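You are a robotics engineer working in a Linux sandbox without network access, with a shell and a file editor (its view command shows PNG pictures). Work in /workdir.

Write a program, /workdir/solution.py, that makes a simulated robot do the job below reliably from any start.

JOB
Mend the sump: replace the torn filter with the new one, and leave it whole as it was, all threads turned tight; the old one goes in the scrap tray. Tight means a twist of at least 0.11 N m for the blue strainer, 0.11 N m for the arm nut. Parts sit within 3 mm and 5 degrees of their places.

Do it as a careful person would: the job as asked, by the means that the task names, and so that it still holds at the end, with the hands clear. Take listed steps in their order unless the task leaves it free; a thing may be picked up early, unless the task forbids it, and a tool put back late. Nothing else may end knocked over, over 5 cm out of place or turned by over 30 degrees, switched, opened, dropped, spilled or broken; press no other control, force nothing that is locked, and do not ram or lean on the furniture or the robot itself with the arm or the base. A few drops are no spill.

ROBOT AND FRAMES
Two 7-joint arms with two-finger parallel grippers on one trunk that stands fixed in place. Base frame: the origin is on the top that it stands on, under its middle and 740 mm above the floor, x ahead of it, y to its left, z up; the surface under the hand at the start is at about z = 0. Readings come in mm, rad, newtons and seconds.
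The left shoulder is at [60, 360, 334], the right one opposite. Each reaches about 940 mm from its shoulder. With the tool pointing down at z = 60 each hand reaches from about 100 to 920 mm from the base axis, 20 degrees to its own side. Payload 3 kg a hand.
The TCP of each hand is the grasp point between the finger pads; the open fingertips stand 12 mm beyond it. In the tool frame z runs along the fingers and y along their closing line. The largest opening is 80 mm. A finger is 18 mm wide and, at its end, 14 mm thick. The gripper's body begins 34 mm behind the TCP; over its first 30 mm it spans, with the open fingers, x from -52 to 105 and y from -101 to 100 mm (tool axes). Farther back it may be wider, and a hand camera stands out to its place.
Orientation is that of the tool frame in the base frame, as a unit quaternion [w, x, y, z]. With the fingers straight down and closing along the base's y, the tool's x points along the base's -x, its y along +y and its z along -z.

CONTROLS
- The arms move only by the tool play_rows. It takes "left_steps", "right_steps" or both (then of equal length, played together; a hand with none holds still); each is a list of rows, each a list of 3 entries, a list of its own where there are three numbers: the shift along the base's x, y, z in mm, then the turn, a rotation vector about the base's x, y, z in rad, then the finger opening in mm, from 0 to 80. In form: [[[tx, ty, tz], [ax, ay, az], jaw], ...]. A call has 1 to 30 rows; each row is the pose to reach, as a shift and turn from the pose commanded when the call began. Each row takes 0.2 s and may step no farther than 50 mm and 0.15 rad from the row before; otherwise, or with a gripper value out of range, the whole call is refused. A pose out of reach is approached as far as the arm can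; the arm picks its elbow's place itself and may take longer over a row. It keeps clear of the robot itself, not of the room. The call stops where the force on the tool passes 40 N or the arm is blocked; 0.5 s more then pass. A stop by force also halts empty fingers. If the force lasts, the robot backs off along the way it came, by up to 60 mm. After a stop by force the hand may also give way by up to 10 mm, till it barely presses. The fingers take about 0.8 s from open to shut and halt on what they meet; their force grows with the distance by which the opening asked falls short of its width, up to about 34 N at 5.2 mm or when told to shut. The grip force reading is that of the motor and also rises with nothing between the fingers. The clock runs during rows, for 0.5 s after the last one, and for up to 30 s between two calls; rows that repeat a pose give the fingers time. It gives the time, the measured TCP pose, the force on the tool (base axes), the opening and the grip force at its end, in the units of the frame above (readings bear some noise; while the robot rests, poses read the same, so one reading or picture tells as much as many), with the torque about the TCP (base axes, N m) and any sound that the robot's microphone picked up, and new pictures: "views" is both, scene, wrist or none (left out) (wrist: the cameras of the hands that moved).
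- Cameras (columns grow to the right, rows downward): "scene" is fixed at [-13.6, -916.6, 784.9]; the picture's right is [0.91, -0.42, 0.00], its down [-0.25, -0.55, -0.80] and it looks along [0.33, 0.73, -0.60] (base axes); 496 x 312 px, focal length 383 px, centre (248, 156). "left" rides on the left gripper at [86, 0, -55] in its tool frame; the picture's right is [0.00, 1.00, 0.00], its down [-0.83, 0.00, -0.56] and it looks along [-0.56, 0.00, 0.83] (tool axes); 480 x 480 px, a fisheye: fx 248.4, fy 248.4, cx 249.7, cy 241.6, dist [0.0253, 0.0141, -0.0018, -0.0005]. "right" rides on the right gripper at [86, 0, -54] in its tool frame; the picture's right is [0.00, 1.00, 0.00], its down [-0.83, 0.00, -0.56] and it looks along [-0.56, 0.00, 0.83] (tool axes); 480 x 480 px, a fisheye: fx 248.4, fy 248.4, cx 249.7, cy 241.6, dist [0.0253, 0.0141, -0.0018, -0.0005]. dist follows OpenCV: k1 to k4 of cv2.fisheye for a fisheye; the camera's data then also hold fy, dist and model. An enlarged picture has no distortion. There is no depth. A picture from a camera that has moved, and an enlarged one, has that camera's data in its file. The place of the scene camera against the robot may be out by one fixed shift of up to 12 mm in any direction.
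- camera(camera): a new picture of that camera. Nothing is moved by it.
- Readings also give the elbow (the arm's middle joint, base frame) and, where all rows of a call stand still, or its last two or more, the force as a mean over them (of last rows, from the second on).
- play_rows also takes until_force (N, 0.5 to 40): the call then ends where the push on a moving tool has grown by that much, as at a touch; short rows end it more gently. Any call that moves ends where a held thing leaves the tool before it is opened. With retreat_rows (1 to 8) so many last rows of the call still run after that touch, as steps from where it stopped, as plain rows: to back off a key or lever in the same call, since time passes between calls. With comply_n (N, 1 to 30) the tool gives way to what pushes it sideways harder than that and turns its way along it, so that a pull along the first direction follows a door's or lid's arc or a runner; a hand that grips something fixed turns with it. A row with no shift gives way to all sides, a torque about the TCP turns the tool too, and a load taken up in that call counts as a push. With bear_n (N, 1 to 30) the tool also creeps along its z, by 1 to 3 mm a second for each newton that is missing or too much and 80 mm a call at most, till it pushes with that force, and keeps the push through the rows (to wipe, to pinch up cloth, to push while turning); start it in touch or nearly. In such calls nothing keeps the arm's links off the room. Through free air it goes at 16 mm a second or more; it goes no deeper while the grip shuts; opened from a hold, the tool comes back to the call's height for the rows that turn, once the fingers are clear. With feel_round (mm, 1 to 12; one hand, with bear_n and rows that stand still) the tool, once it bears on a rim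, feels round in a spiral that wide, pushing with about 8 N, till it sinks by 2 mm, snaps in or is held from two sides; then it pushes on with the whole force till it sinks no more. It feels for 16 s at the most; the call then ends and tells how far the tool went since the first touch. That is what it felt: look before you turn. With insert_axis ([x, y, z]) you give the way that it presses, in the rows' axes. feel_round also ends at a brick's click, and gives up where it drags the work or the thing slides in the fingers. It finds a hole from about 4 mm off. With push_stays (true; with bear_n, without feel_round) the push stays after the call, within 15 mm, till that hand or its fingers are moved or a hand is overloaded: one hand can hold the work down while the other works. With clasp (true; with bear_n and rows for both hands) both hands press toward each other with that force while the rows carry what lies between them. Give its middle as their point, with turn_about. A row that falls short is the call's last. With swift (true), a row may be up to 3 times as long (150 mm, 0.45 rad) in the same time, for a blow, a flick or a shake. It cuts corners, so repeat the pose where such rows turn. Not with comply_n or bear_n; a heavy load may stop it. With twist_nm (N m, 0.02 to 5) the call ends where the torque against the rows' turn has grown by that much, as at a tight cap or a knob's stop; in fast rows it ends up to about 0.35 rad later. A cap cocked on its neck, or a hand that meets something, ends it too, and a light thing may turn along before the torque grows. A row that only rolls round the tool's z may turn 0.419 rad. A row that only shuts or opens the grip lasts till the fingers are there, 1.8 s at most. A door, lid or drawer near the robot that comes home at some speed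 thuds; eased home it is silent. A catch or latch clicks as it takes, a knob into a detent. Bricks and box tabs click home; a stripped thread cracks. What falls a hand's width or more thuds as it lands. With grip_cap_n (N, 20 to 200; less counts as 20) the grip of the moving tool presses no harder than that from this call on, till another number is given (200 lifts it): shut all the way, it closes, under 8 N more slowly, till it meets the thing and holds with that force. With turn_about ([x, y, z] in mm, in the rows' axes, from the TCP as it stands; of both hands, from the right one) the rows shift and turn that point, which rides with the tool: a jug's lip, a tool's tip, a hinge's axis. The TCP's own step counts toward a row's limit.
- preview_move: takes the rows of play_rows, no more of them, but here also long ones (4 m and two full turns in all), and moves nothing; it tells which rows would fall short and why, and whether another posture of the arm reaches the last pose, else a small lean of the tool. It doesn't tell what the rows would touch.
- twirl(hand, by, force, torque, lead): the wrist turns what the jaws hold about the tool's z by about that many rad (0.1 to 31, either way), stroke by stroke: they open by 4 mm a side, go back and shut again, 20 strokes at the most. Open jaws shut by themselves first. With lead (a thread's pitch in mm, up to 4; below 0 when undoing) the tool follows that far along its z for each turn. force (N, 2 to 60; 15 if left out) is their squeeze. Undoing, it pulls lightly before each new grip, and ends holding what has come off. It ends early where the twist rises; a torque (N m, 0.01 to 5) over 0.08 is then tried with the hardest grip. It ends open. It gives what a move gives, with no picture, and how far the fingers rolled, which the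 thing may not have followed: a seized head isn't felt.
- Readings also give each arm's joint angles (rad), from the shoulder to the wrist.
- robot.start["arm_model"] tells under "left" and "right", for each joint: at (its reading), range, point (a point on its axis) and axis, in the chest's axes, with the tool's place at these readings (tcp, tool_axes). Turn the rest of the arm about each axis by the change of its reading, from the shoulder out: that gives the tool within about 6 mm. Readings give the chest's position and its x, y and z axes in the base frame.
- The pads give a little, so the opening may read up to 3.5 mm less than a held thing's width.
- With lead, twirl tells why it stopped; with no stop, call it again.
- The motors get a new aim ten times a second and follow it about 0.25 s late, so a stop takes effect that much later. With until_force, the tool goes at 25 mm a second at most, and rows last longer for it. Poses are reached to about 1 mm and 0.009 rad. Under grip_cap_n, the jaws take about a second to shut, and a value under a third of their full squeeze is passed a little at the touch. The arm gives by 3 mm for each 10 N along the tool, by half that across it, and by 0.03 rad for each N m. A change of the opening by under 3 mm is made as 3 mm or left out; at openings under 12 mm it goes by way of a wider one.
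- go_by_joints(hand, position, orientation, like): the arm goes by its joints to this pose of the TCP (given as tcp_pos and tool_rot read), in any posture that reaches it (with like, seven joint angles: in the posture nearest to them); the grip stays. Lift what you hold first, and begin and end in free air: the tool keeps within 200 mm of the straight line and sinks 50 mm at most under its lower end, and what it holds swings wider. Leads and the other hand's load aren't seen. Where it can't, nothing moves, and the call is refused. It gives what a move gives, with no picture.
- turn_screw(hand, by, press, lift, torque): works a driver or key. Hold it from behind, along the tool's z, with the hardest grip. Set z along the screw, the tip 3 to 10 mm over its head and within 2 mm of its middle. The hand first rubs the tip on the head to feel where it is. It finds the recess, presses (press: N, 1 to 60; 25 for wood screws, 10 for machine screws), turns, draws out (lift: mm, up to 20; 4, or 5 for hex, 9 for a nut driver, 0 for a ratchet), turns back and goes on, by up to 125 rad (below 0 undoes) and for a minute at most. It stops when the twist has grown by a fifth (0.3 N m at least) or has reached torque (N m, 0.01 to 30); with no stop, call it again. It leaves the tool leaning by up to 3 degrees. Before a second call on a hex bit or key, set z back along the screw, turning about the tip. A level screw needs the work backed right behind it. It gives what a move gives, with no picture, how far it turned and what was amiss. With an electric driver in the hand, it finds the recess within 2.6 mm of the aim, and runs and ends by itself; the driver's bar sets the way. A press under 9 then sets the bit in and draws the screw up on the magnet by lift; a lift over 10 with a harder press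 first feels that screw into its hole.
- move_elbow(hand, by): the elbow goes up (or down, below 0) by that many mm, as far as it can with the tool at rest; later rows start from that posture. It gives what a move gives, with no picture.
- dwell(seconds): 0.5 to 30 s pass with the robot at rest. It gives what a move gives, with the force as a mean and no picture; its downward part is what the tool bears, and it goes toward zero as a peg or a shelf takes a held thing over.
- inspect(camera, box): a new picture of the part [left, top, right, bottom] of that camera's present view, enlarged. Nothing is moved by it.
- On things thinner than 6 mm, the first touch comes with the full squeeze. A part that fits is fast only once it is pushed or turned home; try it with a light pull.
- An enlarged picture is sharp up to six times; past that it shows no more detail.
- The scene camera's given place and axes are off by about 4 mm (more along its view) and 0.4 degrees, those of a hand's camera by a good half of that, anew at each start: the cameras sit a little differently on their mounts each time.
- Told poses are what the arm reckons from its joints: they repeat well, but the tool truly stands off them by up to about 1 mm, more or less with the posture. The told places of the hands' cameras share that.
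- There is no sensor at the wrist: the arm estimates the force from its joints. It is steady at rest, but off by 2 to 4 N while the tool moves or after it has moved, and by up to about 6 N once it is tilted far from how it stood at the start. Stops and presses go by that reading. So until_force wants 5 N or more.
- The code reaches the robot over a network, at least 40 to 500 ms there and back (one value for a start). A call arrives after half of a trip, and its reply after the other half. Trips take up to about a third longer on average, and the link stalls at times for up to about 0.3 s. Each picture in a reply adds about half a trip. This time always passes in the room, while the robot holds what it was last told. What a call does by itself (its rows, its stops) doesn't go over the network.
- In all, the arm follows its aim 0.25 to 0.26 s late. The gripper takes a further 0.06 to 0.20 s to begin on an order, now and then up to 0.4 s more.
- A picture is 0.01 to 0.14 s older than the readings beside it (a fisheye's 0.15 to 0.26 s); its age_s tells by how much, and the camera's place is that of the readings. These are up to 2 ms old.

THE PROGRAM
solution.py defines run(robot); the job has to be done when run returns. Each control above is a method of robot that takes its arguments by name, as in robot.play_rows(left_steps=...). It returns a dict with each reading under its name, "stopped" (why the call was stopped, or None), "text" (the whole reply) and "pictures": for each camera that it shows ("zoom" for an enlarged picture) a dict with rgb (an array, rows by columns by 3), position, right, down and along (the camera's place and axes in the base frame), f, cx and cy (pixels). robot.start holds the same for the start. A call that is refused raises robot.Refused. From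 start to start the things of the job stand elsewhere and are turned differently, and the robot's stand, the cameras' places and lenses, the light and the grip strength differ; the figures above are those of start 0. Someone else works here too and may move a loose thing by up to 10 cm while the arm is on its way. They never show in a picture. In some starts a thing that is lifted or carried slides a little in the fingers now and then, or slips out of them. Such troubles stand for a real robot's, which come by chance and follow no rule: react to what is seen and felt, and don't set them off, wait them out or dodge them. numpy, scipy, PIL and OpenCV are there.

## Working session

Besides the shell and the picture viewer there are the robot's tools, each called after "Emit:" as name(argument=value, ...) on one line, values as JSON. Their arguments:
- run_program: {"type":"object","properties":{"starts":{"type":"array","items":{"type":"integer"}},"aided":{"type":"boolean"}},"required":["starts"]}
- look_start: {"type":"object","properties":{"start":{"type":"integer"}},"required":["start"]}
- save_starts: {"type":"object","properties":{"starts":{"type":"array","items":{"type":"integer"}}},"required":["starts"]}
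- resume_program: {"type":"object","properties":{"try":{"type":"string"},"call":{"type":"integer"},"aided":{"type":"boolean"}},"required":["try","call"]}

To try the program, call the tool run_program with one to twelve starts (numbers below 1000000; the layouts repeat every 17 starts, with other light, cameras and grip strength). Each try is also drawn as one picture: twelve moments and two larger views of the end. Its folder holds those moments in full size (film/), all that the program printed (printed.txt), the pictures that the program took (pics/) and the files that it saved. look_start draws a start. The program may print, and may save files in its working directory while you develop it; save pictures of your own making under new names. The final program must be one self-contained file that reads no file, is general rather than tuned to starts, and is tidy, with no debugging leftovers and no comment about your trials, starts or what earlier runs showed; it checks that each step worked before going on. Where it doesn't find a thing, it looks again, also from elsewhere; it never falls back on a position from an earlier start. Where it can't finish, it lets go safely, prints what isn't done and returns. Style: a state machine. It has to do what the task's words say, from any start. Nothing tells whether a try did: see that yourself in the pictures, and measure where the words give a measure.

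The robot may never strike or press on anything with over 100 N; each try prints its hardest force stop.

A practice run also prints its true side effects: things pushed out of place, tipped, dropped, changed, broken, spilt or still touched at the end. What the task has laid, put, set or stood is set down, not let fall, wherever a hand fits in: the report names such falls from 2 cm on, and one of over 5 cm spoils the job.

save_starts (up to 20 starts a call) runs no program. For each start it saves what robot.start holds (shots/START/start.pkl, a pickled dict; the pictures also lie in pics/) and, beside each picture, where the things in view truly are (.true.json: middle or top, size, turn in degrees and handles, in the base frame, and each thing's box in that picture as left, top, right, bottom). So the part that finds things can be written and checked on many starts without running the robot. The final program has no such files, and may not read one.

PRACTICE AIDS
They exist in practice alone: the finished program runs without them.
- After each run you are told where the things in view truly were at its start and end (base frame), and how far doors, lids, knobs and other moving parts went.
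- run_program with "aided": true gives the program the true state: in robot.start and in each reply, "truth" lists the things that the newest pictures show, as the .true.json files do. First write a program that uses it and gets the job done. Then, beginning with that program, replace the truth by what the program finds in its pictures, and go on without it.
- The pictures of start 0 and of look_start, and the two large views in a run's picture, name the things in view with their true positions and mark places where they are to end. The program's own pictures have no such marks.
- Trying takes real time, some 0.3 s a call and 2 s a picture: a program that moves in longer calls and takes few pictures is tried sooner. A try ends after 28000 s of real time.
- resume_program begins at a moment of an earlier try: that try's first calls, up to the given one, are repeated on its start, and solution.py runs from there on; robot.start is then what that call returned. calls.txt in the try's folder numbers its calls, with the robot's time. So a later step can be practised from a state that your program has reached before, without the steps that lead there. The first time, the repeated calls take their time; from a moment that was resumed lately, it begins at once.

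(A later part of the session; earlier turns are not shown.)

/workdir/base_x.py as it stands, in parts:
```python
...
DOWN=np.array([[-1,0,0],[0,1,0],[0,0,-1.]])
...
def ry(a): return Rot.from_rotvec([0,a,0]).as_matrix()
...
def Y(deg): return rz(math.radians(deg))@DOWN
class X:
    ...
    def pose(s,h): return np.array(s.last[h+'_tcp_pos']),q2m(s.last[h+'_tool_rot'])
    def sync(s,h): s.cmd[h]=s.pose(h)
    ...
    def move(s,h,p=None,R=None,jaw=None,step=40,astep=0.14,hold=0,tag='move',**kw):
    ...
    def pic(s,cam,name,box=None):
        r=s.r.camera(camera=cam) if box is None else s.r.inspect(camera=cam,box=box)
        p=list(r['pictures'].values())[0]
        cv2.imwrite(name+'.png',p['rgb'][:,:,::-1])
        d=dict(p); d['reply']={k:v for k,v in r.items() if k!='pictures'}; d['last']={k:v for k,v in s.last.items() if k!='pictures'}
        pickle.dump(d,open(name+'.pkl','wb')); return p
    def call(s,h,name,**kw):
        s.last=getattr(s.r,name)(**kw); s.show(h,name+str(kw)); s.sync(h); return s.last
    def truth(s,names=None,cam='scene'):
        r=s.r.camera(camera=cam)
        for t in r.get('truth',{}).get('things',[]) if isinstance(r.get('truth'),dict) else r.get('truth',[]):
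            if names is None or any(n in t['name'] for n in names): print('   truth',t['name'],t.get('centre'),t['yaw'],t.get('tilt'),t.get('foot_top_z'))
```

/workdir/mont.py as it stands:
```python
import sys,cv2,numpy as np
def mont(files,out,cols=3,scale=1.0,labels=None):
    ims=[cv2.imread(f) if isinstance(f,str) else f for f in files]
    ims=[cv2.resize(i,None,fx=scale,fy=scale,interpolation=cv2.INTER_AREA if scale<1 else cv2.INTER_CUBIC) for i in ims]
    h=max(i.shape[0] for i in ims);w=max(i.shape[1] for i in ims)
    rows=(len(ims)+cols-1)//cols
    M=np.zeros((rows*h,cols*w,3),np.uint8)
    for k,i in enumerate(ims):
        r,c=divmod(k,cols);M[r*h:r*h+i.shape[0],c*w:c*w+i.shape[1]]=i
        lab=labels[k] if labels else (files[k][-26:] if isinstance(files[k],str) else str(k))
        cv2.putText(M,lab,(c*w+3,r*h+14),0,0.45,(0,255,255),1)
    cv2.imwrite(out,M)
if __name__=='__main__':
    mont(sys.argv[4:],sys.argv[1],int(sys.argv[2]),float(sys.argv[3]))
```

Emit:
resume_program(try="008_start0", call=89, aided=true)

```text
start 0: the program ran to its end; ended at 337 s after 23 calls; force stops 0; side effects: none; picture: runs/009_start0/film.png
truly, at the start (base frame, mm): filter middle [252.0, -309.0, 29.0], turned 118.0 degrees; steel screen middle [320.0, -50.0, 81.0], turned -90.0 degrees; spray arm middle [320.0, -95.0, 123.0], turned -90.0 degrees; blue strainer middle [320.0, -10.0, 72.0], turned -90.0 degrees; arm nut middle [320.0, -95.0, 146.0], turned -90.0 degrees; scrap tray top [361.0, -405.0, 4.0], turned -95.0 degrees; sump leaflet middle [564.0, 181.0, 133.0], turned -84.0 degrees; scrap tray middle [361.0, -405.0, 14.0], turned -95.0 degrees
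truly, at the end (base frame, mm): filter middle [252.0, -309.0, 29.0], turned 118.0 degrees; steel screen middle [320.0, -50.0, 81.0], turned -90.0 degrees; spray arm middle [182.0, -21.0, 11.0], turned -88.0 degrees; torn filter middle [320.0, -10.0, 41.0], turned -90.0 degrees; scrap tray top [361.0, -405.0, 4.0], turned -95.0 degrees; sump leaflet middle [564.0, 181.0, 133.0], turned -84.0 degrees; scrap tray middle [361.0, -405.0, 14.0], turned -95.0 degrees
move t 307.6 p [319.9, -9.9, 130.6] yaw -44.8 F [1.0, -0.1, -3.4] Tz -0.05 o 32.9 g 34.3 J7 0.272
move t 308.7 p [319.3, -9.7, 211.0] yaw -44.8 F [-0.8, -0.2, -0.8] Tz -0.18 o 32.9 g 33.9 J7 0.11
move t 311.8 p [329.6, -259.7, 230.2] yaw 90.2 F [-0.8, -1.0, -1.4] Tz 0.17 o 80.0 g 0.0 J7 -1.194
move t 315.0 p [440.4, -450.3, 400.1] yaw -0.1 F [-1.4, -0.1, -0.6] Tz 0.15 o 80.0 g 0.1 J7 -0.215
move t 316.8 p [329.3, 130.4, 210.4] yaw -89.8 F [1.2, -1.1, 0.9] Tz -0.03 o 32.9 g 34.2 J7 -0.979
move t 318.1 p [330.2, 130.3, 55.7] yaw -89.7 F [-0.2, 0.9, 0.3] Tz 0.01 o 32.9 g 34.1 J7 -0.682
move t 319.9 p [329.8, 130.7, 43.4] yaw -89.7 F [-4.6, 2.6, 16.5] Tz 0.02 o 32.9 g 33.8 J7 -0.637
     >> ["stopped in row 6 (left hand): the force on the tool changed by as much as was asked; the commanded pose now lies on the row's line, as far along as the tool got"]
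move t 321.0 p [329.7, 130.6, 43.4] yaw -89.7 F [-0.16, 1.27, 2.95] Tz 0.02 o 49.9 g 0.0 J7 -0.637
   truth blue strainer [330.0, 130.0, 25.0] -135.0 0 [0.0, 50.0]
move t 322.7 p [329.5, 129.8, 220.5] yaw -89.7 F [-0.2, -0.2, -1.9] Tz -0.14 o 49.9 g 0.0 J7 -1.016
move t 324.2 p [319.6, -51.1, 220.4] yaw -89.7 F [0.3, 0.6, 0.4] Tz -0.11 o 49.9 g 0.1 J7 -0.571
every row is in reach
every row is in reach
move t 327.6 p [320.4, -50.7, 219.7] yaw 179.4 F [1.2, 1.1, 1.0] Tz 0.01 o 59.9 g 0.0 J7 -2.154
move t 332.9 p [319.6, -50.9, 219.6] yaw 89.6 F [0.4, -0.1, 0.1] Tz -0.04 o 59.9 g 0.0 J7 -3.288
[2.548, -0.436, -1.529, 2.382, -0.586, 0.867, -3.288]
move t 334.6 p [319.8, -50.9, 129.7] yaw 89.8 F [-1.1, 0.0, 1.8] Tz 0.0 o 59.9 g 0.1 J7 -3.075
move t 336.9 p [319.8, -50.7, 87.2] yaw 89.8 F [-1.9, 0.6, 1.7] Tz -0.05 o 59.9 g 0.0 J7 -2.93
[2.859, -0.86, -1.929, 2.342, -1.192, 0.867, -2.93]
```

```bash
cd /workdir/runs/009_start0; tail -2 calls.txt; python3 ../../mont.py /workdir/tmp/a.png 3 1.1 c0.png c1.png c2z.png c3.png c4.png film/11*.png
```

```text
111 336.9 s play_rows
112 337.0 s camera
```

View /workdir/tmp/a.png

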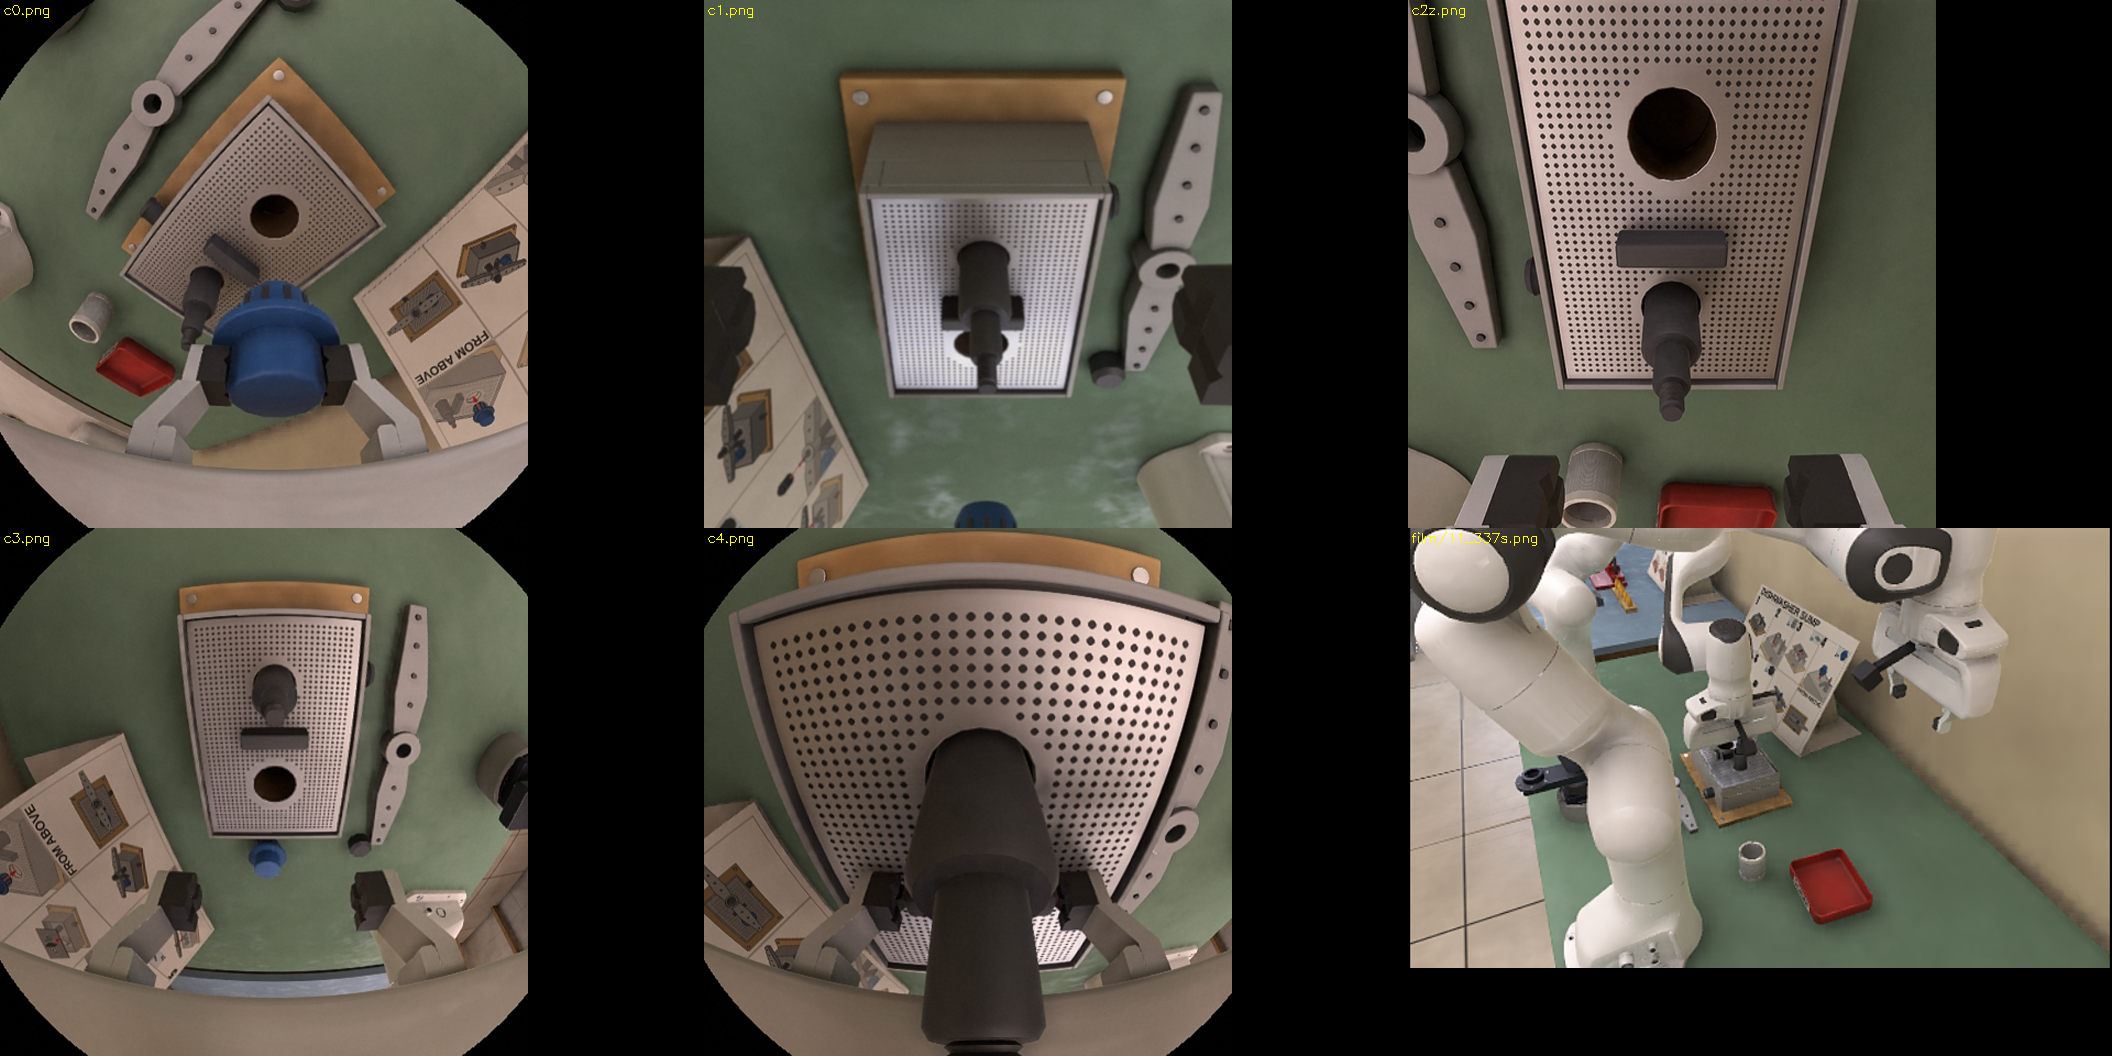

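```bash
cd /workdir; cat base_x.py > solution.py; cat >> solution.py <<'E'
def run(robot):
    x=X(robot);L='left'
    x.move(L,jaw=0,hold=2)
    x.move(L,[320,-50,110],step=4,hold=2)
    x.truth(['screen'],L)
    x.pic(L,'d0')
    x.move(L,[320,-50,190],step=8,hold=2)
    x.truth(['screen'],L)
    x.pic(L,'d1')
    x.move(L,[490,-120,190],hold=1)
    x.move(L,[490,-120,35],hold=1)
    x.move(L,[490,-120,10],step=2,until_force=6)
    x.truth(['screen'],L)
    x.move(L,jaw=60,hold=1)
    x.move(L,[490,-120,220])
    x.truth(['screen'],L)
    x.pic(L,'d2')
    x.move(L,[320,-10,220],Y(-180))
    x.move(L,[320,-10,200],Y(-90))
    print(x.last['left_joint angles'])
    x.pic(L,'d3'); x.pic(L,'d3z',[130,100,370,340])
    x.move(L,[320,-10,200],Y(0))
    x.pic(L,'d4z',[130,100,370,340])
    x.move(L,[270,-10,150],ry(-0.5)@DOWN)
    x.pic(L,'d5z',[150,160,350,360])
    x.move(L,[320,-10,200],Y(0))
    x.move(L,[320,-10,200],Y(-90),jaw=64)
    x.truth(['torn'],L)
    x.move(L,[320,-10,100],step=20)
    x.move(L,[320,-10,62],step=4,until_force=6)
    x.pic(L,'d6')
E
```

```text
(no output)
```

Emit:
resume_program(try="009_start0", call=112, aided=true)

```text
start 0: the program ran to its end; ended at 371 s after 29 calls; force stops 1, the hardest at 52 N; side effects: none; picture: runs/010_start0/film.png
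truly, at the start (base frame, mm): filter middle [252.0, -309.0, 29.0], turned 118.0 degrees; steel screen middle [320.0, -50.0, 81.0], turned -90.0 degrees; spray arm middle [320.0, -95.0, 123.0], turned -90.0 degrees; blue strainer middle [320.0, -10.0, 72.0], turned -90.0 degrees; arm nut middle [320.0, -95.0, 146.0], turned -90.0 degrees; scrap tray top [361.0, -405.0, 4.0], turned -95.0 degrees; sump leaflet middle [564.0, 181.0, 133.0], turned -84.0 degrees; scrap tray middle [361.0, -405.0, 14.0], turned -95.0 degrees
truly, at the end (base frame, mm): filter middle [252.0, -309.0, 29.0], turned 118.0 degrees; steel screen middle [453.0, -107.0, 22.0], turned -87.0 degrees; spray arm middle [182.0, -21.0, 11.0], turned -88.0 degrees; blue strainer middle [330.0, 130.0, 25.0], turned -135.0 degrees; arm nut middle [202.0, 130.0, 11.0], turned -93.0 degrees; torn filter middle [320.0, -10.0, 41.0], turned -90.0 degrees; scrap tray top [361.0, -405.0, 4.0], turned -95.0 degrees; sump leaflet middle [572.0, 184.0, 133.0], turned -82.0 degrees; scrap tray middle [361.0, -405.0, 14.0], turned -95.0 degrees
340.6 p [319.9, -50.4, 109.7] yaw 89.8 F [0.53, 1.03, -1.56] Tz -0.19 o 49.7 g 33.9 J7 -2.957
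   truth steel screen [320.0, -50.0, 104.0] -90.0 0 [93.0, 114.0]
move t 343.8 p [320.2, -50.2, 189.9] yaw 89.8 F [1.05, 0.55, -2.42] Tz -0.09 o 49.7 g 34.4 J7 -3.039
   truth steel screen [320.0, -50.0, 183.0] -90.0 0 [173.0, 194.0]
move t 345.8 p [458.3, -106.2, 189.8] yaw 89.8 F [-1.3, 0.6, -1.2] Tz 0.02 o 49.7 g 33.7 J7 -3.15
     >> ['left hand out of reach, approached as far as the arm can: row 5 (row 5: joint 1 at its end (1 is at the shoulder); short by 35.0 mm and 0.0 rad)']
move t 347.4 p [456.6, -105.9, 41.6] yaw 89.8 F [-2.9, 1.3, 16.4] Tz 0.06 o 49.7 g 34.6 J7 -3.142
move t 348.6 p [456.1, -106.0, 40.8] yaw 89.8 F [0.5, -0.2, 1.3] Tz -0.06 o 49.7 g 34.3 J7 -3.147
     >> ["stopped in row 3 (left hand): the force on the tool changed by as much as was asked; the commanded pose now lies on the row's line, as far along as the tool got"]
   truth steel screen [456.0, -105.0, 35.0] -90.0 7 [12.0, 58.0]
move t 349.9 p [456.1, -106.0, 40.8] yaw 89.8 F [0.16, 0.26, 0.78] Tz -0.07 o 59.8 g 0.0 J7 -3.145
move t 350.6 p [458.0, -105.1, 53.1] yaw 89.8 F [1.8, -0.2, -1.4] Tz -0.13 o 59.8 g 0.1 J7 -3.143
     >> ['left hand out of reach, approached as far as the arm can: row 1 (row 1: joint 1, 2 at its end (1 is at the shoulder); short by 25.0 mm and 0.0 rad)']
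   truth steel screen [453.0, -107.0, 22.0] -87.0 7 [0.0, 45.0]
move t 352.2 p [439.3, -82.1, 53.8] yaw 112.4 F [1.1, -0.2, 0.5] Tz 0.07 o 55.8 g 0.1 J7 -2.695
     >> ['stopped in row 4 (left hand): the force on the tool passed its limit at 52 N (the readings are from after the stop); the commanded pose is now the measured one']
move t 356.7 p [319.4, -11.1, 199.9] yaw -90.8 F [-2.6, -2.0, 0.9] Tz -0.19 o 59.8 g 0.0 J7 0.218
[2.524, -1.265, -1.443, 2.423, -1.276, 1.424, 0.218]
move t 359.9 p [319.2, -10.6, 199.9] yaw -0.8 F [0.2, -0.6, -1.5] Tz -0.07 o 59.8 g 0.1 J7 1.735
move t 362.0 p [269.4, -10.9, 150.0] yaw -1.1 F [-0.8, 0.1, 0.0] Tz -0.11 o 59.8 g 0.0 J7 1.89
move t 363.9 p [319.2, -10.8, 199.9] yaw -0.9 F [-1.0, 0.9, -2.2] Tz -0.13 o 59.8 g 0.2 J7 0.625
move t 366.8 p [319.5, -10.4, 199.6] yaw -90.9 F [-0.2, 0.6, -0.8] Tz -0.1 o 63.7 g 0.1 J7 -0.974
   truth torn filter [320.0, -10.0, 41.0] -90.0 0 [12.0, 69.0]
move t 368.5 p [320.1, -10.1, 99.7] yaw -90.9 F [1.4, 0.3, 2.9] Tz -0.06 o 63.7 g 0.0 J7 -1.112
move t 371.0 p [319.7, -10.4, 62.1] yaw -91.0 F [-0.7, 2.2, 3.0] Tz -0.03 o 63.6 g 0.1 J7 -1.232
```

```bash
cd /workdir/runs/010_start0; tail -2 calls.txt; python3 ../../mont.py /workdir/tmp/a.png 3 1.1 d0.png d1.png d3z.png d4z.png d5z.png d6.png
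```

```text
140 371.0 s play_rows
141 371.1 s camera
```

View /workdir/tmp/a.png

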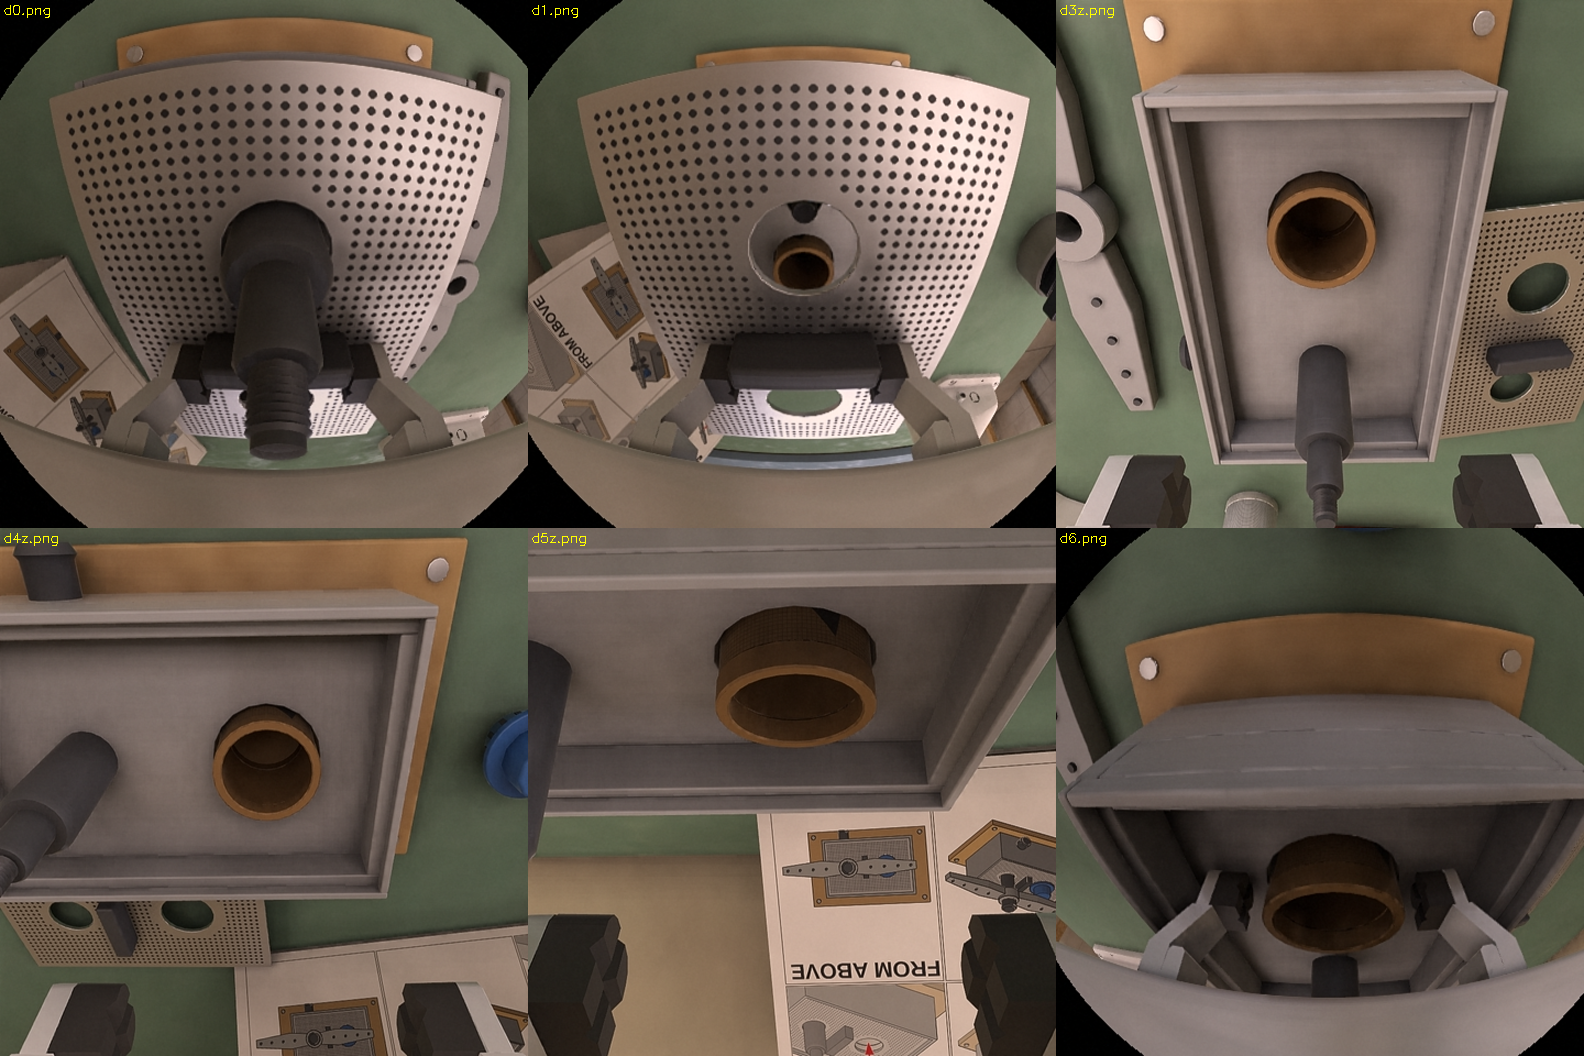

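```bash
cd /workdir; cat base_x.py > solution.py; cat >> solution.py <<'E'
def run(robot):
    x=X(robot);L='left'
    x.move(L,jaw=0,hold=2)
    c=x.pose(L)[0]; x.sync(L)
    for dz in (2,4,8,16,30,45):
        x.move(L,c+[0,0,dz],step=3,hold=2,tag='pull')
    x.pic(L,'e0')
    x.truth(['torn'],L)
    for off in ([0,0],[1,0],[2,0],[3,0],[0,2],[0,-3]):
        print('off',off)
        x.quiet=True
        x.move(L,c+[*off,48],hold=1); x.quiet=False
        x.move(L,c+[*off,-4],step=3,until_force=10,tag='ins')
        x.truth(['torn'],L)
        x.quiet=True
        p=x.cmd[L][0].copy(); p[2]=c[2]+48
        x.move(L,p,step=6); x.quiet=False
E
```

```text
(no output)
```

Emit:
resume_program(try="010_start0", call=141, aided=true)

```text
start 0: the program ran to its end; ended at 416 s after 33 calls; force stops 1, the hardest at 52 N; side effects: dw torn is still touched; picture: runs/011_start0/film.png
truly, at the start (base frame, mm): filter middle [252.0, -309.0, 29.0], turned 118.0 degrees; steel screen middle [320.0, -50.0, 81.0], turned -90.0 degrees; spray arm middle [320.0, -95.0, 123.0], turned -90.0 degrees; blue strainer middle [320.0, -10.0, 72.0], turned -90.0 degrees; arm nut middle [320.0, -95.0, 146.0], turned -90.0 degrees; scrap tray top [361.0, -405.0, 4.0], turned -95.0 degrees; sump leaflet middle [564.0, 181.0, 133.0], turned -84.0 degrees; scrap tray middle [361.0, -405.0, 14.0], turned -95.0 degrees
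truly, at the end (base frame, mm): filter middle [252.0, -309.0, 29.0], turned 118.0 degrees; steel screen middle [453.0, -107.0, 22.0], turned -87.0 degrees; spray arm middle [182.0, -21.0, 11.0], turned -88.0 degrees; blue strainer middle [330.0, 130.0, 25.0], turned -135.0 degrees; arm nut middle [202.0, 130.0, 11.0], turned -93.0 degrees; torn filter middle [320.0, -11.0, 89.0], turned -90.0 degrees; scrap tray top [361.0, -405.0, 4.0], turned -95.0 degrees; sump leaflet middle [572.0, 184.0, 133.0], turned -82.0 degrees; scrap tray middle [361.0, -405.0, 14.0], turned -95.0 degrees
aw -91.0 F [0.2, 1.41, -0.41] Tz -0.18 o 48.0 g 33.7 J7 -1.208
pull t 377.9 p [319.2, -10.5, 77.7] yaw -91.0 F [-0.55, 0.53, -1.25] Tz -0.12 o 48.0 g 34.5 J7 -1.182
pull t 379.9 p [319.7, -10.4, 91.3] yaw -91.0 F [-0.18, 1.28, -2.32] Tz -0.16 o 48.0 g 34.3 J7 -1.138
pull t 381.9 p [319.2, -10.2, 106.7] yaw -91.0 F [-0.1, 0.52, -2.16] Tz -0.06 o 48.0 g 34.0 J7 -1.084
   truth torn filter [320.0, -10.0, 85.0] -90.0 0 [57.0, 114.0]
off [0, 0]
ins t 387.4 p [319.1, -10.4, 62.2] yaw -91.0 F [0.1, -1.3, 0.5] Tz -0.12 o 48.0 g 34.7 J7 -1.222
     >> ["stopped in row 18 (left hand): the force on the tool changed by as much as was asked; the commanded pose now lies on the row's line, as far along as the tool got"]
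   truth torn filter [319.0, -10.0, 41.0] -90.0 0 [12.0, 69.0]
off [1, 0]
ins t 394.9 p [320.8, -10.1, 62.3] yaw -91.0 F [-0.1, 0.4, 3.4] Tz -0.04 o 48.0 g 34.0 J7 -1.216
     >> ["stopped in row 18 (left hand): the force on the tool changed by as much as was asked; the commanded pose now lies on the row's line, as far along as the tool got"]
   truth torn filter [321.0, -10.0, 41.0] -90.0 0 [12.0, 69.0]
off [2, 0]
ins t 399.7 p [321.9, -10.7, 99.9] yaw -91.0 F [0.3, 1.6, 3.8] Tz 0.01 o 48.0 g 34.0 J7 -1.086
     >> ["stopped in row 5 (left hand): the force on the tool changed by as much as was asked; the commanded pose now lies on the row's line, as far along as the tool got"]
   truth torn filter [322.0, -10.0, 78.0] -90.0 0 [50.0, 107.0]
off [3, 0]
ins t 403.4 p [322.3, -10.3, 99.9] yaw -91.0 F [0.4, 2.6, 4.5] Tz -0.03 o 48.0 g 33.7 J7 -1.082
     >> ["stopped in row 6 (left hand): the force on the tool changed by as much as was asked; the commanded pose now lies on the row's line, as far along as the tool got"]
   truth torn filter [323.0, -10.0, 78.0] -90.0 0 [50.0, 107.0]
off [0, 2]
ins t 407.2 p [319.8, -8.5, 99.3] yaw -91.0 F [-1.2, 0.3, -0.5] Tz -0.06 o 48.0 g 33.5 J7 -1.07
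     >> ["stopped in row 6 (left hand): the force on the tool changed by as much as was asked; the commanded pose now lies on the row's line, as far along as the tool got"]
   truth torn filter [320.0, -7.0, 78.0] -90.0 1 [49.0, 107.0]
off [0, -3]
ins t 413.6 p [320.0, -12.0, 62.2] yaw -91.0 F [-0.7, -0.6, 0.7] Tz -0.02 o 48.0 g 33.7 J7 -1.187
     >> ["stopped in row 18 (left hand): the force on the tool changed by as much as was asked; the commanded pose now lies on the row's line, as far along as the tool got"]
   truth torn filter [320.0, -11.0, 41.0] -90.0 1 [12.0, 70.0]
```

```bash
cd /workdir; cat base_x.py > solution.py; cat >> solution.py <<'E'
def run(robot):
    x=X(robot);L='left'
    c=np.array([320.1,-95,165.8])
    x.move(L,c+[0,0,12],Y(0),hold=1)
    for off in ([0,0],[1,0],[2,0],[3,0],[4,0],[0,0]):
        print('off',off)
        x.quiet=True
        x.move(L,c+[*off,6],hold=1); x.quiet=False
        x.move(L,c+[*off,-12],step=1.5,until_force=6,tag='ins')
        x.truth(['nut'],L)
        if off==[0,0] and x.last['clock']>240: break
        x.quiet=True
        p=x.cmd[L][0].copy(); p[2]=c[2]+6
        x.move(L,p,step=6); x.quiet=False
    for k in range(4):
        x.call(L,'twirl',hand=L,by=30 if k else 3,lead=2,force=15,torque=0.18)
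        x.truth(['nut'],L)
        if x.last['stopped']: break
    x.pic(L,'f0')
E
```

```text
(no output)
```

Emit:
resume_program(try="005_start0", call=14, aided=true)

```text
start 0: the program ran to its end; ended at 257 s after 29 calls; force stops 0; side effects: none; picture: runs/012_start0/film.png
truly, at the start (base frame, mm): filter middle [252.0, -309.0, 29.0], turned 118.0 degrees; steel screen middle [320.0, -50.0, 81.0], turned -90.0 degrees; spray arm middle [320.0, -95.0, 123.0], turned -90.0 degrees; blue strainer middle [320.0, -10.0, 72.0], turned -90.0 degrees; arm nut middle [320.0, -95.0, 146.0], turned -90.0 degrees; scrap tray top [361.0, -405.0, 4.0], turned -95.0 degrees; sump leaflet middle [564.0, 181.0, 133.0], turned -84.0 degrees; scrap tray middle [361.0, -405.0, 14.0], turned -95.0 degrees
truly, at the end (base frame, mm): filter middle [252.0, -309.0, 29.0], turned 118.0 degrees; steel screen middle [320.0, -50.0, 81.0], turned -90.0 degrees; spray arm middle [320.0, -95.0, 123.0], turned -90.0 degrees; blue strainer middle [320.0, -10.0, 72.0], turned -90.0 degrees; arm nut middle [363.0, -68.0, 84.0], turned -5.0 degrees; scrap tray top [361.0, -405.0, 4.0], turned -95.0 degrees; scrap tray middle [361.0, -405.0, 14.0], turned -95.0 degrees; sump leaflet middle [564.0, 181.0, 133.0], turned -84.0 degrees
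and): the force on the tool changed by as much as was asked; the commanded pose now lies on the row's line, as far along as the tool got"]
   truth arm nut [320.0, -95.0, 158.0] -91.0 0 [147.0, 168.0]
off [1, 0]
ins t 228.1 p [321.2, -94.8, 161.4] yaw 0.3 F [0.7, -0.4, 1.1] Tz 0.09 o 31.1 g 28.7 J7 1.134
     >> ["stopped in row 9 (left hand): the force on the tool changed by as much as was asked; the commanded pose now lies on the row's line, as far along as the tool got"]
   truth arm nut [320.0, -95.0, 158.0] -97.0 0 [147.0, 168.0]
off [2, 0]
ins t 232.3 p [322.3, -95.0, 161.7] yaw 0.3 F [-0.6, 0.1, 1.8] Tz 0.08 o 30.8 g 27.9 J7 1.133
     >> ["stopped in row 8 (left hand): the force on the tool changed by as much as was asked; the commanded pose now lies on the row's line, as far along as the tool got"]
   truth arm nut [320.0, -95.0, 158.0] -101.0 0 [147.0, 168.0]
off [3, 0]
ins t 236.6 p [322.9, -94.8, 161.9] yaw 0.3 F [1.9, 0.9, 2.0] Tz -0.02 o 30.7 g 27.0 J7 1.133
     >> ["stopped in row 8 (left hand): the force on the tool changed by as much as was asked; the commanded pose now lies on the row's line, as far along as the tool got"]
   truth arm nut [320.0, -95.0, 158.0] -103.0 0 [147.0, 168.0]
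off [4, 0]
ins t 240.8 p [324.2, -95.6, 163.7] yaw 0.3 F [2.4, 1.2, 1.9] Tz 0.04 o 30.1 g 33.3 J7 1.131
     >> ["stopped in row 8 (left hand): the force on the tool changed by as much as was asked; the commanded pose now lies on the row's line, as far along as the tool got"]
   truth arm nut [317.0, -96.0, 161.0] -113.0 8 [148.0, 174.0]
off [0, 0]
ins t 245.0 p [320.1, -95.4, 164.0] yaw 0.3 F [0.8, 0.0, 1.7] Tz 0.14 o 30.1 g 33.2 J7 1.136
     >> ["stopped in row 8 (left hand): the force on the tool changed by as much as was asked; the commanded pose now lies on the row's line, as far along as the tool got"]
   truth arm nut [313.0, -95.0, 161.0] -113.0 8 [148.0, 174.0]
twirl{'hand': 'left', 'by': 3, 'lead': 2, 'force': 15, 'torque': 0.18} t 252.8 p [320.0, -95.5, 164.1] yaw -171.6 F [1.04, -0.12, 0.22] Tz -0.05 o 47.3 g 0.0 J7 -1.751
     >> ['fingers rolled: 3.002', 'strokes: 2']
   truth arm nut [363.0, -68.0, 84.0] -5.0 180 [73.0, 94.0]
twirl{'hand': 'left', 'by': 30, 'lead': 2, 'force': 15, 'torque': 0.18} t 256.8 p [320.0, -95.5, 164.0] yaw -171.6 F [1.0, -0.09, 0.16] Tz -0.04 o 0.0 g 0.1 J7 -1.751
     >> ['fingers rolled: 0.0', 'strokes: 0', 'stopped: the jaws are shut, and hold nothing']
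   truth arm nut [363.0, -68.0, 84.0] -5.0 180 [73.0, 94.0]
```

```bash
cd /workdir; cat base_x.py > solution.py; cat >> solution.py <<'E'
def run(robot):
    x=X(robot);L='left'
    c=np.array([320.1,-95,165.8])
    x.move(L,c+[0,0,12],Y(0),hold=1)
    x.move(L,c+[0,0,-12],step=1.5,until_force=6,tag='ins')
    x.truth(['nut'],L)
    for k in range(6):
        x.call(L,'twirl',hand=L,by=30 if k else 3,lead=2,force=15,torque=0.18)
        x.truth(['nut'],L)
        if x.last['stopped']: break
    x.pic(L,'f0')
    x.move(L,None,Y(-60))
    x.move(L,jaw=0,hold=3)
    for i in range(10):
        x.move(L,None,Y(-60+2*i),hold=6,tag='tw')
    x.truth(['nut'],L)
E
```

```text
(no output)
```

Emit:
resume_program(try="005_start0", call=14, aided=true)

```text
start 0: the program ran to its end; ended at 408 s after 25 calls; force stops 0; side effects: dw nut is still touched; picture: runs/013_start0/film.png
truly, at the start (base frame, mm): filter middle [252.0, -309.0, 29.0], turned 118.0 degrees; steel screen middle [320.0, -50.0, 81.0], turned -90.0 degrees; spray arm middle [320.0, -95.0, 123.0], turned -90.0 degrees; blue strainer middle [320.0, -10.0, 72.0], turned -90.0 degrees; arm nut middle [320.0, -95.0, 146.0], turned -90.0 degrees; scrap tray top [361.0, -405.0, 4.0], turned -95.0 degrees; sump leaflet middle [564.0, 181.0, 133.0], turned -84.0 degrees; scrap tray middle [361.0, -405.0, 14.0], turned -95.0 degrees
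truly, at the end (base frame, mm): filter middle [252.0, -309.0, 29.0], turned 118.0 degrees; steel screen middle [320.0, -50.0, 81.0], turned -90.0 degrees; spray arm middle [320.0, -95.0, 123.0], turned -90.0 degrees; blue strainer middle [320.0, -10.0, 72.0], turned -90.0 degrees; arm nut middle [320.0, -95.0, 147.0], turned 39.0 degrees; scrap tray top [361.0, -405.0, 4.0], turned -95.0 degrees; scrap tray middle [361.0, -405.0, 14.0], turned -95.0 degrees; sump leaflet middle [564.0, 181.0, 133.0], turned -84.0 degrees
ar along as the tool got"]
   truth arm nut [320.0, -95.0, 158.0] -91.0 0 [147.0, 168.0]
twirl{'hand': 'left', 'by': 3, 'lead': 2, 'force': 15, 'torque': 0.18} t 231.6 p [319.3, -95.1, 160.3] yaw -171.7 F [1.61, 1.63, 1.23] Tz 0.1 o 48.5 g 0.0 J7 -1.738
     >> ['fingers rolled: 3.002', 'strokes: 2']
   truth arm nut [320.0, -95.0, 157.0] 97.0 0 [146.0, 167.0]
twirl{'hand': 'left', 'by': 30, 'lead': 2, 'force': 15, 'torque': 0.18} t 297.1 p [319.8, -94.7, 154.9] yaw 67.6 F [-0.46, -1.28, -0.1] Tz 0.03 o 48.5 g 0.1 J7 -3.553
     >> ['fingers rolled: 17.802', 'strokes: 7']
   truth arm nut [320.0, -95.0, 151.0] 156.0 0 [141.0, 162.0]
twirl{'hand': 'left', 'by': 30, 'lead': 2, 'force': 15, 'torque': 0.18} t 359.5 p [320.0, -94.9, 150.3] yaw 76.4 F [1.08, 2.21, 0.3] Tz -0.1 o 48.5 g 0.1 J7 -3.388
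     >> ['fingers rolled: 15.533', 'strokes: 6']
   truth arm nut [320.0, -95.0, 146.0] -16.0 0 [136.0, 157.0]
twirl{'hand': 'left', 'by': 30, 'lead': 2, 'force': 15, 'torque': 0.18} t 383.2 p [319.8, -95.1, 150.1] yaw 175.1 F [0.21, 1.53, -0.2] Tz -0.02 o 48.2 g 0.2 J7 -1.866
     >> ['fingers rolled: 1.117', 'strokes: 3', 'stopped: the twist at the wrist rose to the torque asked for']
   truth arm nut [320.0, -95.0, 146.0] -88.0 0 [135.0, 156.0]
move t 387.1 p [319.6, -94.5, 150.5] yaw -60.0 F [1.5, 0.8, -0.8] Tz -0.04 o 31.0 g 34.2 J7 0.155
move t 388.5 p [319.6, -94.5, 150.5] yaw -60.1 F [0.84, 0.43, -0.72] Tz -0.03 o 31.0 g 33.7 J7 0.152
tw t 390.5 p [319.6, -94.5, 150.5] yaw -60.1 F [0.53, 0.18, -0.75] Tz -0.03 o 31.0 g 33.7 J7 0.152
tw t 392.4 p [319.6, -94.5, 150.5] yaw -58.2 F [0.65, 0.1, -0.11] Tz -0.12 o 31.0 g 33.8 J7 0.183
tw t 394.4 p [319.6, -94.5, 150.5] yaw -55.9 F [0.74, 0.13, 0.44] Tz -0.1 o 31.0 g 33.8 J7 0.22
tw t 396.4 p [319.6, -94.6, 150.5] yaw -54.0 F [0.7, 1.04, -0.07] Tz -0.04 o 31.0 g 33.5 J7 0.253
tw t 398.3 p [319.6, -94.6, 150.6] yaw -52.2 F [-2.77, 2.83, 0.31] Tz -0.03 o 31.0 g 35.0 J7 0.281
tw t 400.3 p [319.6, -94.6, 150.6] yaw -50.3 F [-1.85, 4.52, 1.52] Tz -0.01 o 31.0 g 33.8 J7 0.312
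tw t 402.2 p [319.6, -94.6, 150.6] yaw -48.2 F [-3.35, 3.82, 1.81] Tz 0.1 o 31.0 g 34.1 J7 0.351
tw t 404.2 p [319.5, -94.6, 150.6] yaw -46.1 F [-2.77, 3.52, 2.52] Tz -0.12 o 31.0 g 34.4 J7 0.384
tw t 406.2 p [319.5, -94.7, 150.6] yaw -44.0 F [-2.97, 3.78, 2.03] Tz -0.11 o 31.0 g 33.8 J7 0.417
tw t 408.1 p [319.5, -94.7, 150.6] yaw -41.9 F [-2.74, 2.42, 2.74] Tz -0.14 o 31.0 g 34.2 J7 0.452
   truth arm nut [320.0, -95.0, 147.0] 39.0 0 [136.0, 157.0]
```

```bash
cd /workdir; grep -v '^tw ' runs/013_start0/printed.txt | cut -c1-250; cat runs/013_start0/calls.txt | sed -n 15,30p
```

```text
move t 220.5 p [320.4, -95.0, 178.3] yaw 0.3 F [0.2, 0.9, -0.5] Tz 0.04 o 31.4 g 29.5 J7 1.121
ins t 223.7 p [320.4, -94.9, 161.1] yaw 0.5 F [1.7, 0.3, 2.3] Tz 0.01 o 31.4 g 29.6 J7 1.138
     >> ["stopped in row 13 (left hand): the force on the tool changed by as much as was asked; the commanded pose now lies on the row's line, as far along as the tool got"]
   truth arm nut [320.0, -95.0, 158.0] -91.0 0 [147.0, 168.0]
twirl{'hand': 'left', 'by': 3, 'lead': 2, 'force': 15, 'torque': 0.18} t 231.6 p [319.3, -95.1, 160.3] yaw -171.7 F [1.61, 1.63, 1.23] Tz 0.1 o 48.5 g 0.0 J7 -1.738
     >> ['fingers rolled: 3.002', 'strokes: 2']
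   truth arm nut [320.0, -95.0, 157.0] 97.0 0 [146.0, 167.0]
twirl{'hand': 'left', 'by': 30, 'lead': 2, 'force': 15, 'torque': 0.18} t 297.1 p [319.8, -94.7, 154.9] yaw 67.6 F [-0.46, -1.28, -0.1] Tz 0.03 o 48.5 g 0.1 J7 -3.553
     >> ['fingers rolled: 17.802', 'strokes: 7']
   truth arm nut [320.0, -95.0, 151.0] 156.0 0 [141.0, 162.0]
twirl{'hand': 'left', 'by': 30, 'lead': 2, 'force': 15, 'torque': 0.18} t 359.5 p [320.0, -94.9, 150.3] yaw 76.4 F [1.08, 2.21, 0.3] Tz -0.1 o 48.5 g 0.1 J7 -3.388
     >> ['fingers rolled: 15.533', 'strokes: 6']
   truth arm nut [320.0, -95.0, 146.0] -16.0 0 [136.0, 157.0]
twirl{'hand': 'left', 'by': 30, 'lead': 2, 'force': 15, 'torque': 0.18} t 383.2 p [319.8, -95.1, 150.1] yaw 175.1 F [0.21, 1.53, -0.2] Tz -0.02 o 48.2 g 0.2 J7 -1.866
     >> ['fingers rolled: 1.117', 'strokes: 3', 'stopped: the twist at the wrist rose to the torque asked for']
   truth arm nut [320.0, -95.0, 146.0] -88.0 0 [135.0, 156.0]
move t 387.1 p [319.6, -94.5, 150.5] yaw -60.0 F [1.5, 0.8, -0.8] Tz -0.04 o 31.0 g 34.2 J7 0.155
move t 388.5 p [319.6, -94.5, 150.5] yaw -60.1 F [0.84, 0.43, -0.72] Tz -0.03 o 31.0 g 33.7 J7 0.152
   truth arm nut [320.0, -95.0, 147.0] 39.0 0 [136.0, 157.0]
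15 220.5 s play_rows
16 223.7 s play_rows
17 223.8 s camera
18 231.6 s twirl
19 231.7 s camera
20 297.1 s twirl
21 297.2 s camera
22 359.5 s twirl
23 359.6 s camera
24 383.2 s twirl
25 383.2 s camera
26 383.3 s camera
27 387.1 s play_rows
28 388.5 s play_rows
29 390.5 s play_rows
30 392.4 s play_rows
```

```bash
cd /workdir; cat base_x.py > solution.py; cat >> solution.py <<'E'
def tz(x,n=12):
    v=[]
    for i in range(n):
        v.append(x.r.dwell(seconds=0.5)['left_wrist_torque'][2])
    return round(float(np.mean(v)),3), round(float(np.std(v)),3)
def run(robot):
    x=X(robot);L='left'
    x.move(L,None,Y(-90),jaw=48)
    x.move(L,None,Y(-88),jaw=48)
    x.move(L,None,Y(-90),jaw=48)
    print(tz(x))
    x.move(L,jaw=0,hold=3)
    print(tz(x))
    for a in [-91,-92,-93,-94,-96,-98,-101,-105,-110,-116,-123,-130]:
        x.move(L,None,Y(a),hold=1,tag='tw')
        t=tz(x,6); print('      TZ',t)
        x.truth(['nut'],L)
        if abs(t[0])>0.9: break
E
```

```text
(no output)
```

Emit:
resume_program(try="013_start0", call=24, aided=true)

```text
start 0: the program ran to its end; ended at 504 s after 124 calls; force stops 0; side effects: dw nut is still touched; picture: runs/014_start0/film.png
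truly, at the start (base frame, mm): filter middle [252.0, -309.0, 29.0], turned 118.0 degrees; steel screen middle [320.0, -50.0, 81.0], turned -90.0 degrees; spray arm middle [320.0, -95.0, 123.0], turned -90.0 degrees; blue strainer middle [320.0, -10.0, 72.0], turned -90.0 degrees; arm nut middle [320.0, -95.0, 146.0], turned -90.0 degrees; scrap tray top [361.0, -405.0, 4.0], turned -95.0 degrees; sump leaflet middle [564.0, 181.0, 133.0], turned -84.0 degrees; scrap tray middle [361.0, -405.0, 14.0], turned -95.0 degrees
truly, at the end (base frame, mm): filter middle [252.0, -309.0, 29.0], turned 118.0 degrees; steel screen middle [320.0, -50.0, 81.0], turned -90.0 degrees; spray arm middle [320.0, -95.0, 123.0], turned -90.0 degrees; blue strainer middle [320.0, -10.0, 72.0], turned -90.0 degrees; arm nut middle [320.0, -95.0, 146.0], turned -92.0 degrees; scrap tray top [361.0, -405.0, 4.0], turned -95.0 degrees; scrap tray middle [361.0, -405.0, 14.0], turned -95.0 degrees; sump leaflet middle [564.0, 181.0, 133.0], turned -84.0 degrees
0.1] yaw -87.9 F [-1.4, -1.6, -0.2] Tz -0.16 o 48.2 g 0.1 J7 -0.304
move t 387.7 p [319.9, -94.9, 150.2] yaw -89.8 F [-1.5, -1.3, 0.4] Tz -0.31 o 48.2 g 0.1 J7 -0.335
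(-0.311, 0.006)
move t 402.4 p [319.8, -94.9, 150.2] yaw -89.8 F [-1.52, -1.12, 0.49] Tz -0.32 o 31.3 g 34.0 J7 -0.335
(-0.312, 0.007)
tw t 416.0 p [319.8, -94.9, 150.2] yaw -90.5 F [-2.2, -1.4, 0.8] Tz -0.11 o 31.3 g 33.4 J7 -0.347
      TZ (-0.112, 0.007)
   truth arm nut [320.0, -95.0, 146.0] -89.0 0 [135.0, 156.0]
tw t 423.5 p [319.8, -94.9, 150.1] yaw -91.6 F [-1.7, -1.3, 0.7] Tz 0.02 o 31.3 g 34.1 J7 -0.367
      TZ (0.013, 0.007)
   truth arm nut [320.0, -95.0, 146.0] -90.0 0 [135.0, 156.0]
tw t 430.9 p [319.8, -94.9, 150.1] yaw -92.6 F [-2.0, -0.4, 0.5] Tz 0.06 o 31.3 g 34.1 J7 -0.382
      TZ (0.025, 0.013)
   truth arm nut [320.0, -95.0, 146.0] -91.0 0 [135.0, 156.0]
tw t 438.3 p [319.8, -94.9, 150.1] yaw -93.2 F [-2.2, -1.4, -0.1] Tz 0.13 o 31.3 g 34.2 J7 -0.391
      TZ (0.108, 0.016)
   truth arm nut [320.0, -95.0, 146.0] -92.0 0 [135.0, 156.0]
tw t 445.8 p [319.8, -94.9, 150.1] yaw -95.3 F [-1.4, -0.2, -0.9] Tz 0.22 o 31.2 g 34.0 J7 -0.428
      TZ (0.163, 0.011)
   truth arm nut [320.0, -95.0, 146.0] -92.0 0 [135.0, 156.0]
tw t 453.2 p [319.8, -94.9, 150.1] yaw -97.4 F [-1.1, -0.2, -1.2] Tz 0.25 o 31.2 g 34.4 J7 -0.463
      TZ (0.008, 0.113)
   truth arm nut [320.0, -95.0, 146.0] -92.0 0 [135.0, 156.0]
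tw t 460.6 p [319.8, -94.9, 150.2] yaw -100.6 F [-0.9, 0.5, -0.8] Tz 0.26 o 31.0 g 33.8 J7 -0.511
      TZ (0.24, 0.013)
   truth arm nut [320.0, -95.0, 146.0] -92.0 0 [135.0, 156.0]
tw t 468.0 p [319.8, -94.8, 150.2] yaw -104.4 F [-1.0, -0.6, 1.0] Tz 0.25 o 30.7 g 34.9 J7 -0.578
      TZ (0.205, 0.01)
   truth arm nut [320.0, -95.0, 146.0] -92.0 0 [135.0, 156.0]
tw t 475.4 p [319.8, -94.8, 150.2] yaw -109.5 F [0.9, 2.0, -0.3] Tz 0.14 o 30.1 g 33.8 J7 -0.661
      TZ (-0.123, 0.071)
   truth arm nut [320.0, -95.0, 146.0] -92.0 0 [135.0, 156.0]
tw t 482.8 p [320.0, -94.5, 150.1] yaw -114.7 F [-1.4, 1.3, -0.2] Tz 0.68 o 29.6 g 34.1 J7 -0.747
      TZ (0.65, 0.006)
   truth arm nut [320.0, -95.0, 146.0] -92.0 0 [135.0, 156.0]
tw t 490.4 p [319.6, -95.3, 150.0] yaw -121.8 F [-1.4, 0.9, 0.0] Tz 0.55 o 30.5 g 33.9 J7 -0.86
      TZ (0.315, 0.06)
   truth arm nut [320.0, -95.0, 146.0] -92.0 0 [135.0, 156.0]
tw t 497.8 p [320.1, -94.5, 150.1] yaw -128.8 F [1.0, 1.6, 0.2] Tz 0.48 o 31.0 g 34.5 J7 -0.972
      TZ (0.367, 0.02)
   truth arm nut [320.0, -95.0, 146.0] -92.0 0 [135.0, 156.0]
```

```bash
cd /workdir; head -12 runs/014_start0/printed.txt | cut -c1-150
```

```text
move t 386.1 p [319.8, -95.5, 150.5] yaw -89.7 F [-0.3, -0.4, 0.1] Tz -0.03 o 48.2 g 0.0 J7 -0.332
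move t 386.9 p [319.7, -95.0, 150.1] yaw -87.9 F [-1.4, -1.6, -0.2] Tz -0.16 o 48.2 g 0.1 J7 -0.304
move t 387.7 p [319.9, -94.9, 150.2] yaw -89.8 F [-1.5, -1.3, 0.4] Tz -0.31 o 48.2 g 0.1 J7 -0.335
(-0.311, 0.006)
move t 402.4 p [319.8, -94.9, 150.2] yaw -89.8 F [-1.52, -1.12, 0.49] Tz -0.32 o 31.3 g 34.0 J7 -0.335
(-0.312, 0.007)
tw t 416.0 p [319.8, -94.9, 150.2] yaw -90.5 F [-2.2, -1.4, 0.8] Tz -0.11 o 31.3 g 33.4 J7 -0.347
      TZ (-0.112, 0.007)
   truth arm nut [320.0, -95.0, 146.0] -89.0 0 [135.0, 156.0]
tw t 423.5 p [319.8, -94.9, 150.1] yaw -91.6 F [-1.7, -1.3, 0.7] Tz 0.02 o 31.3 g 34.1 J7 -0.367
      TZ (0.013, 0.007)
   truth arm nut [320.0, -95.0, 146.0] -90.0 0 [135.0, 156.0]
```

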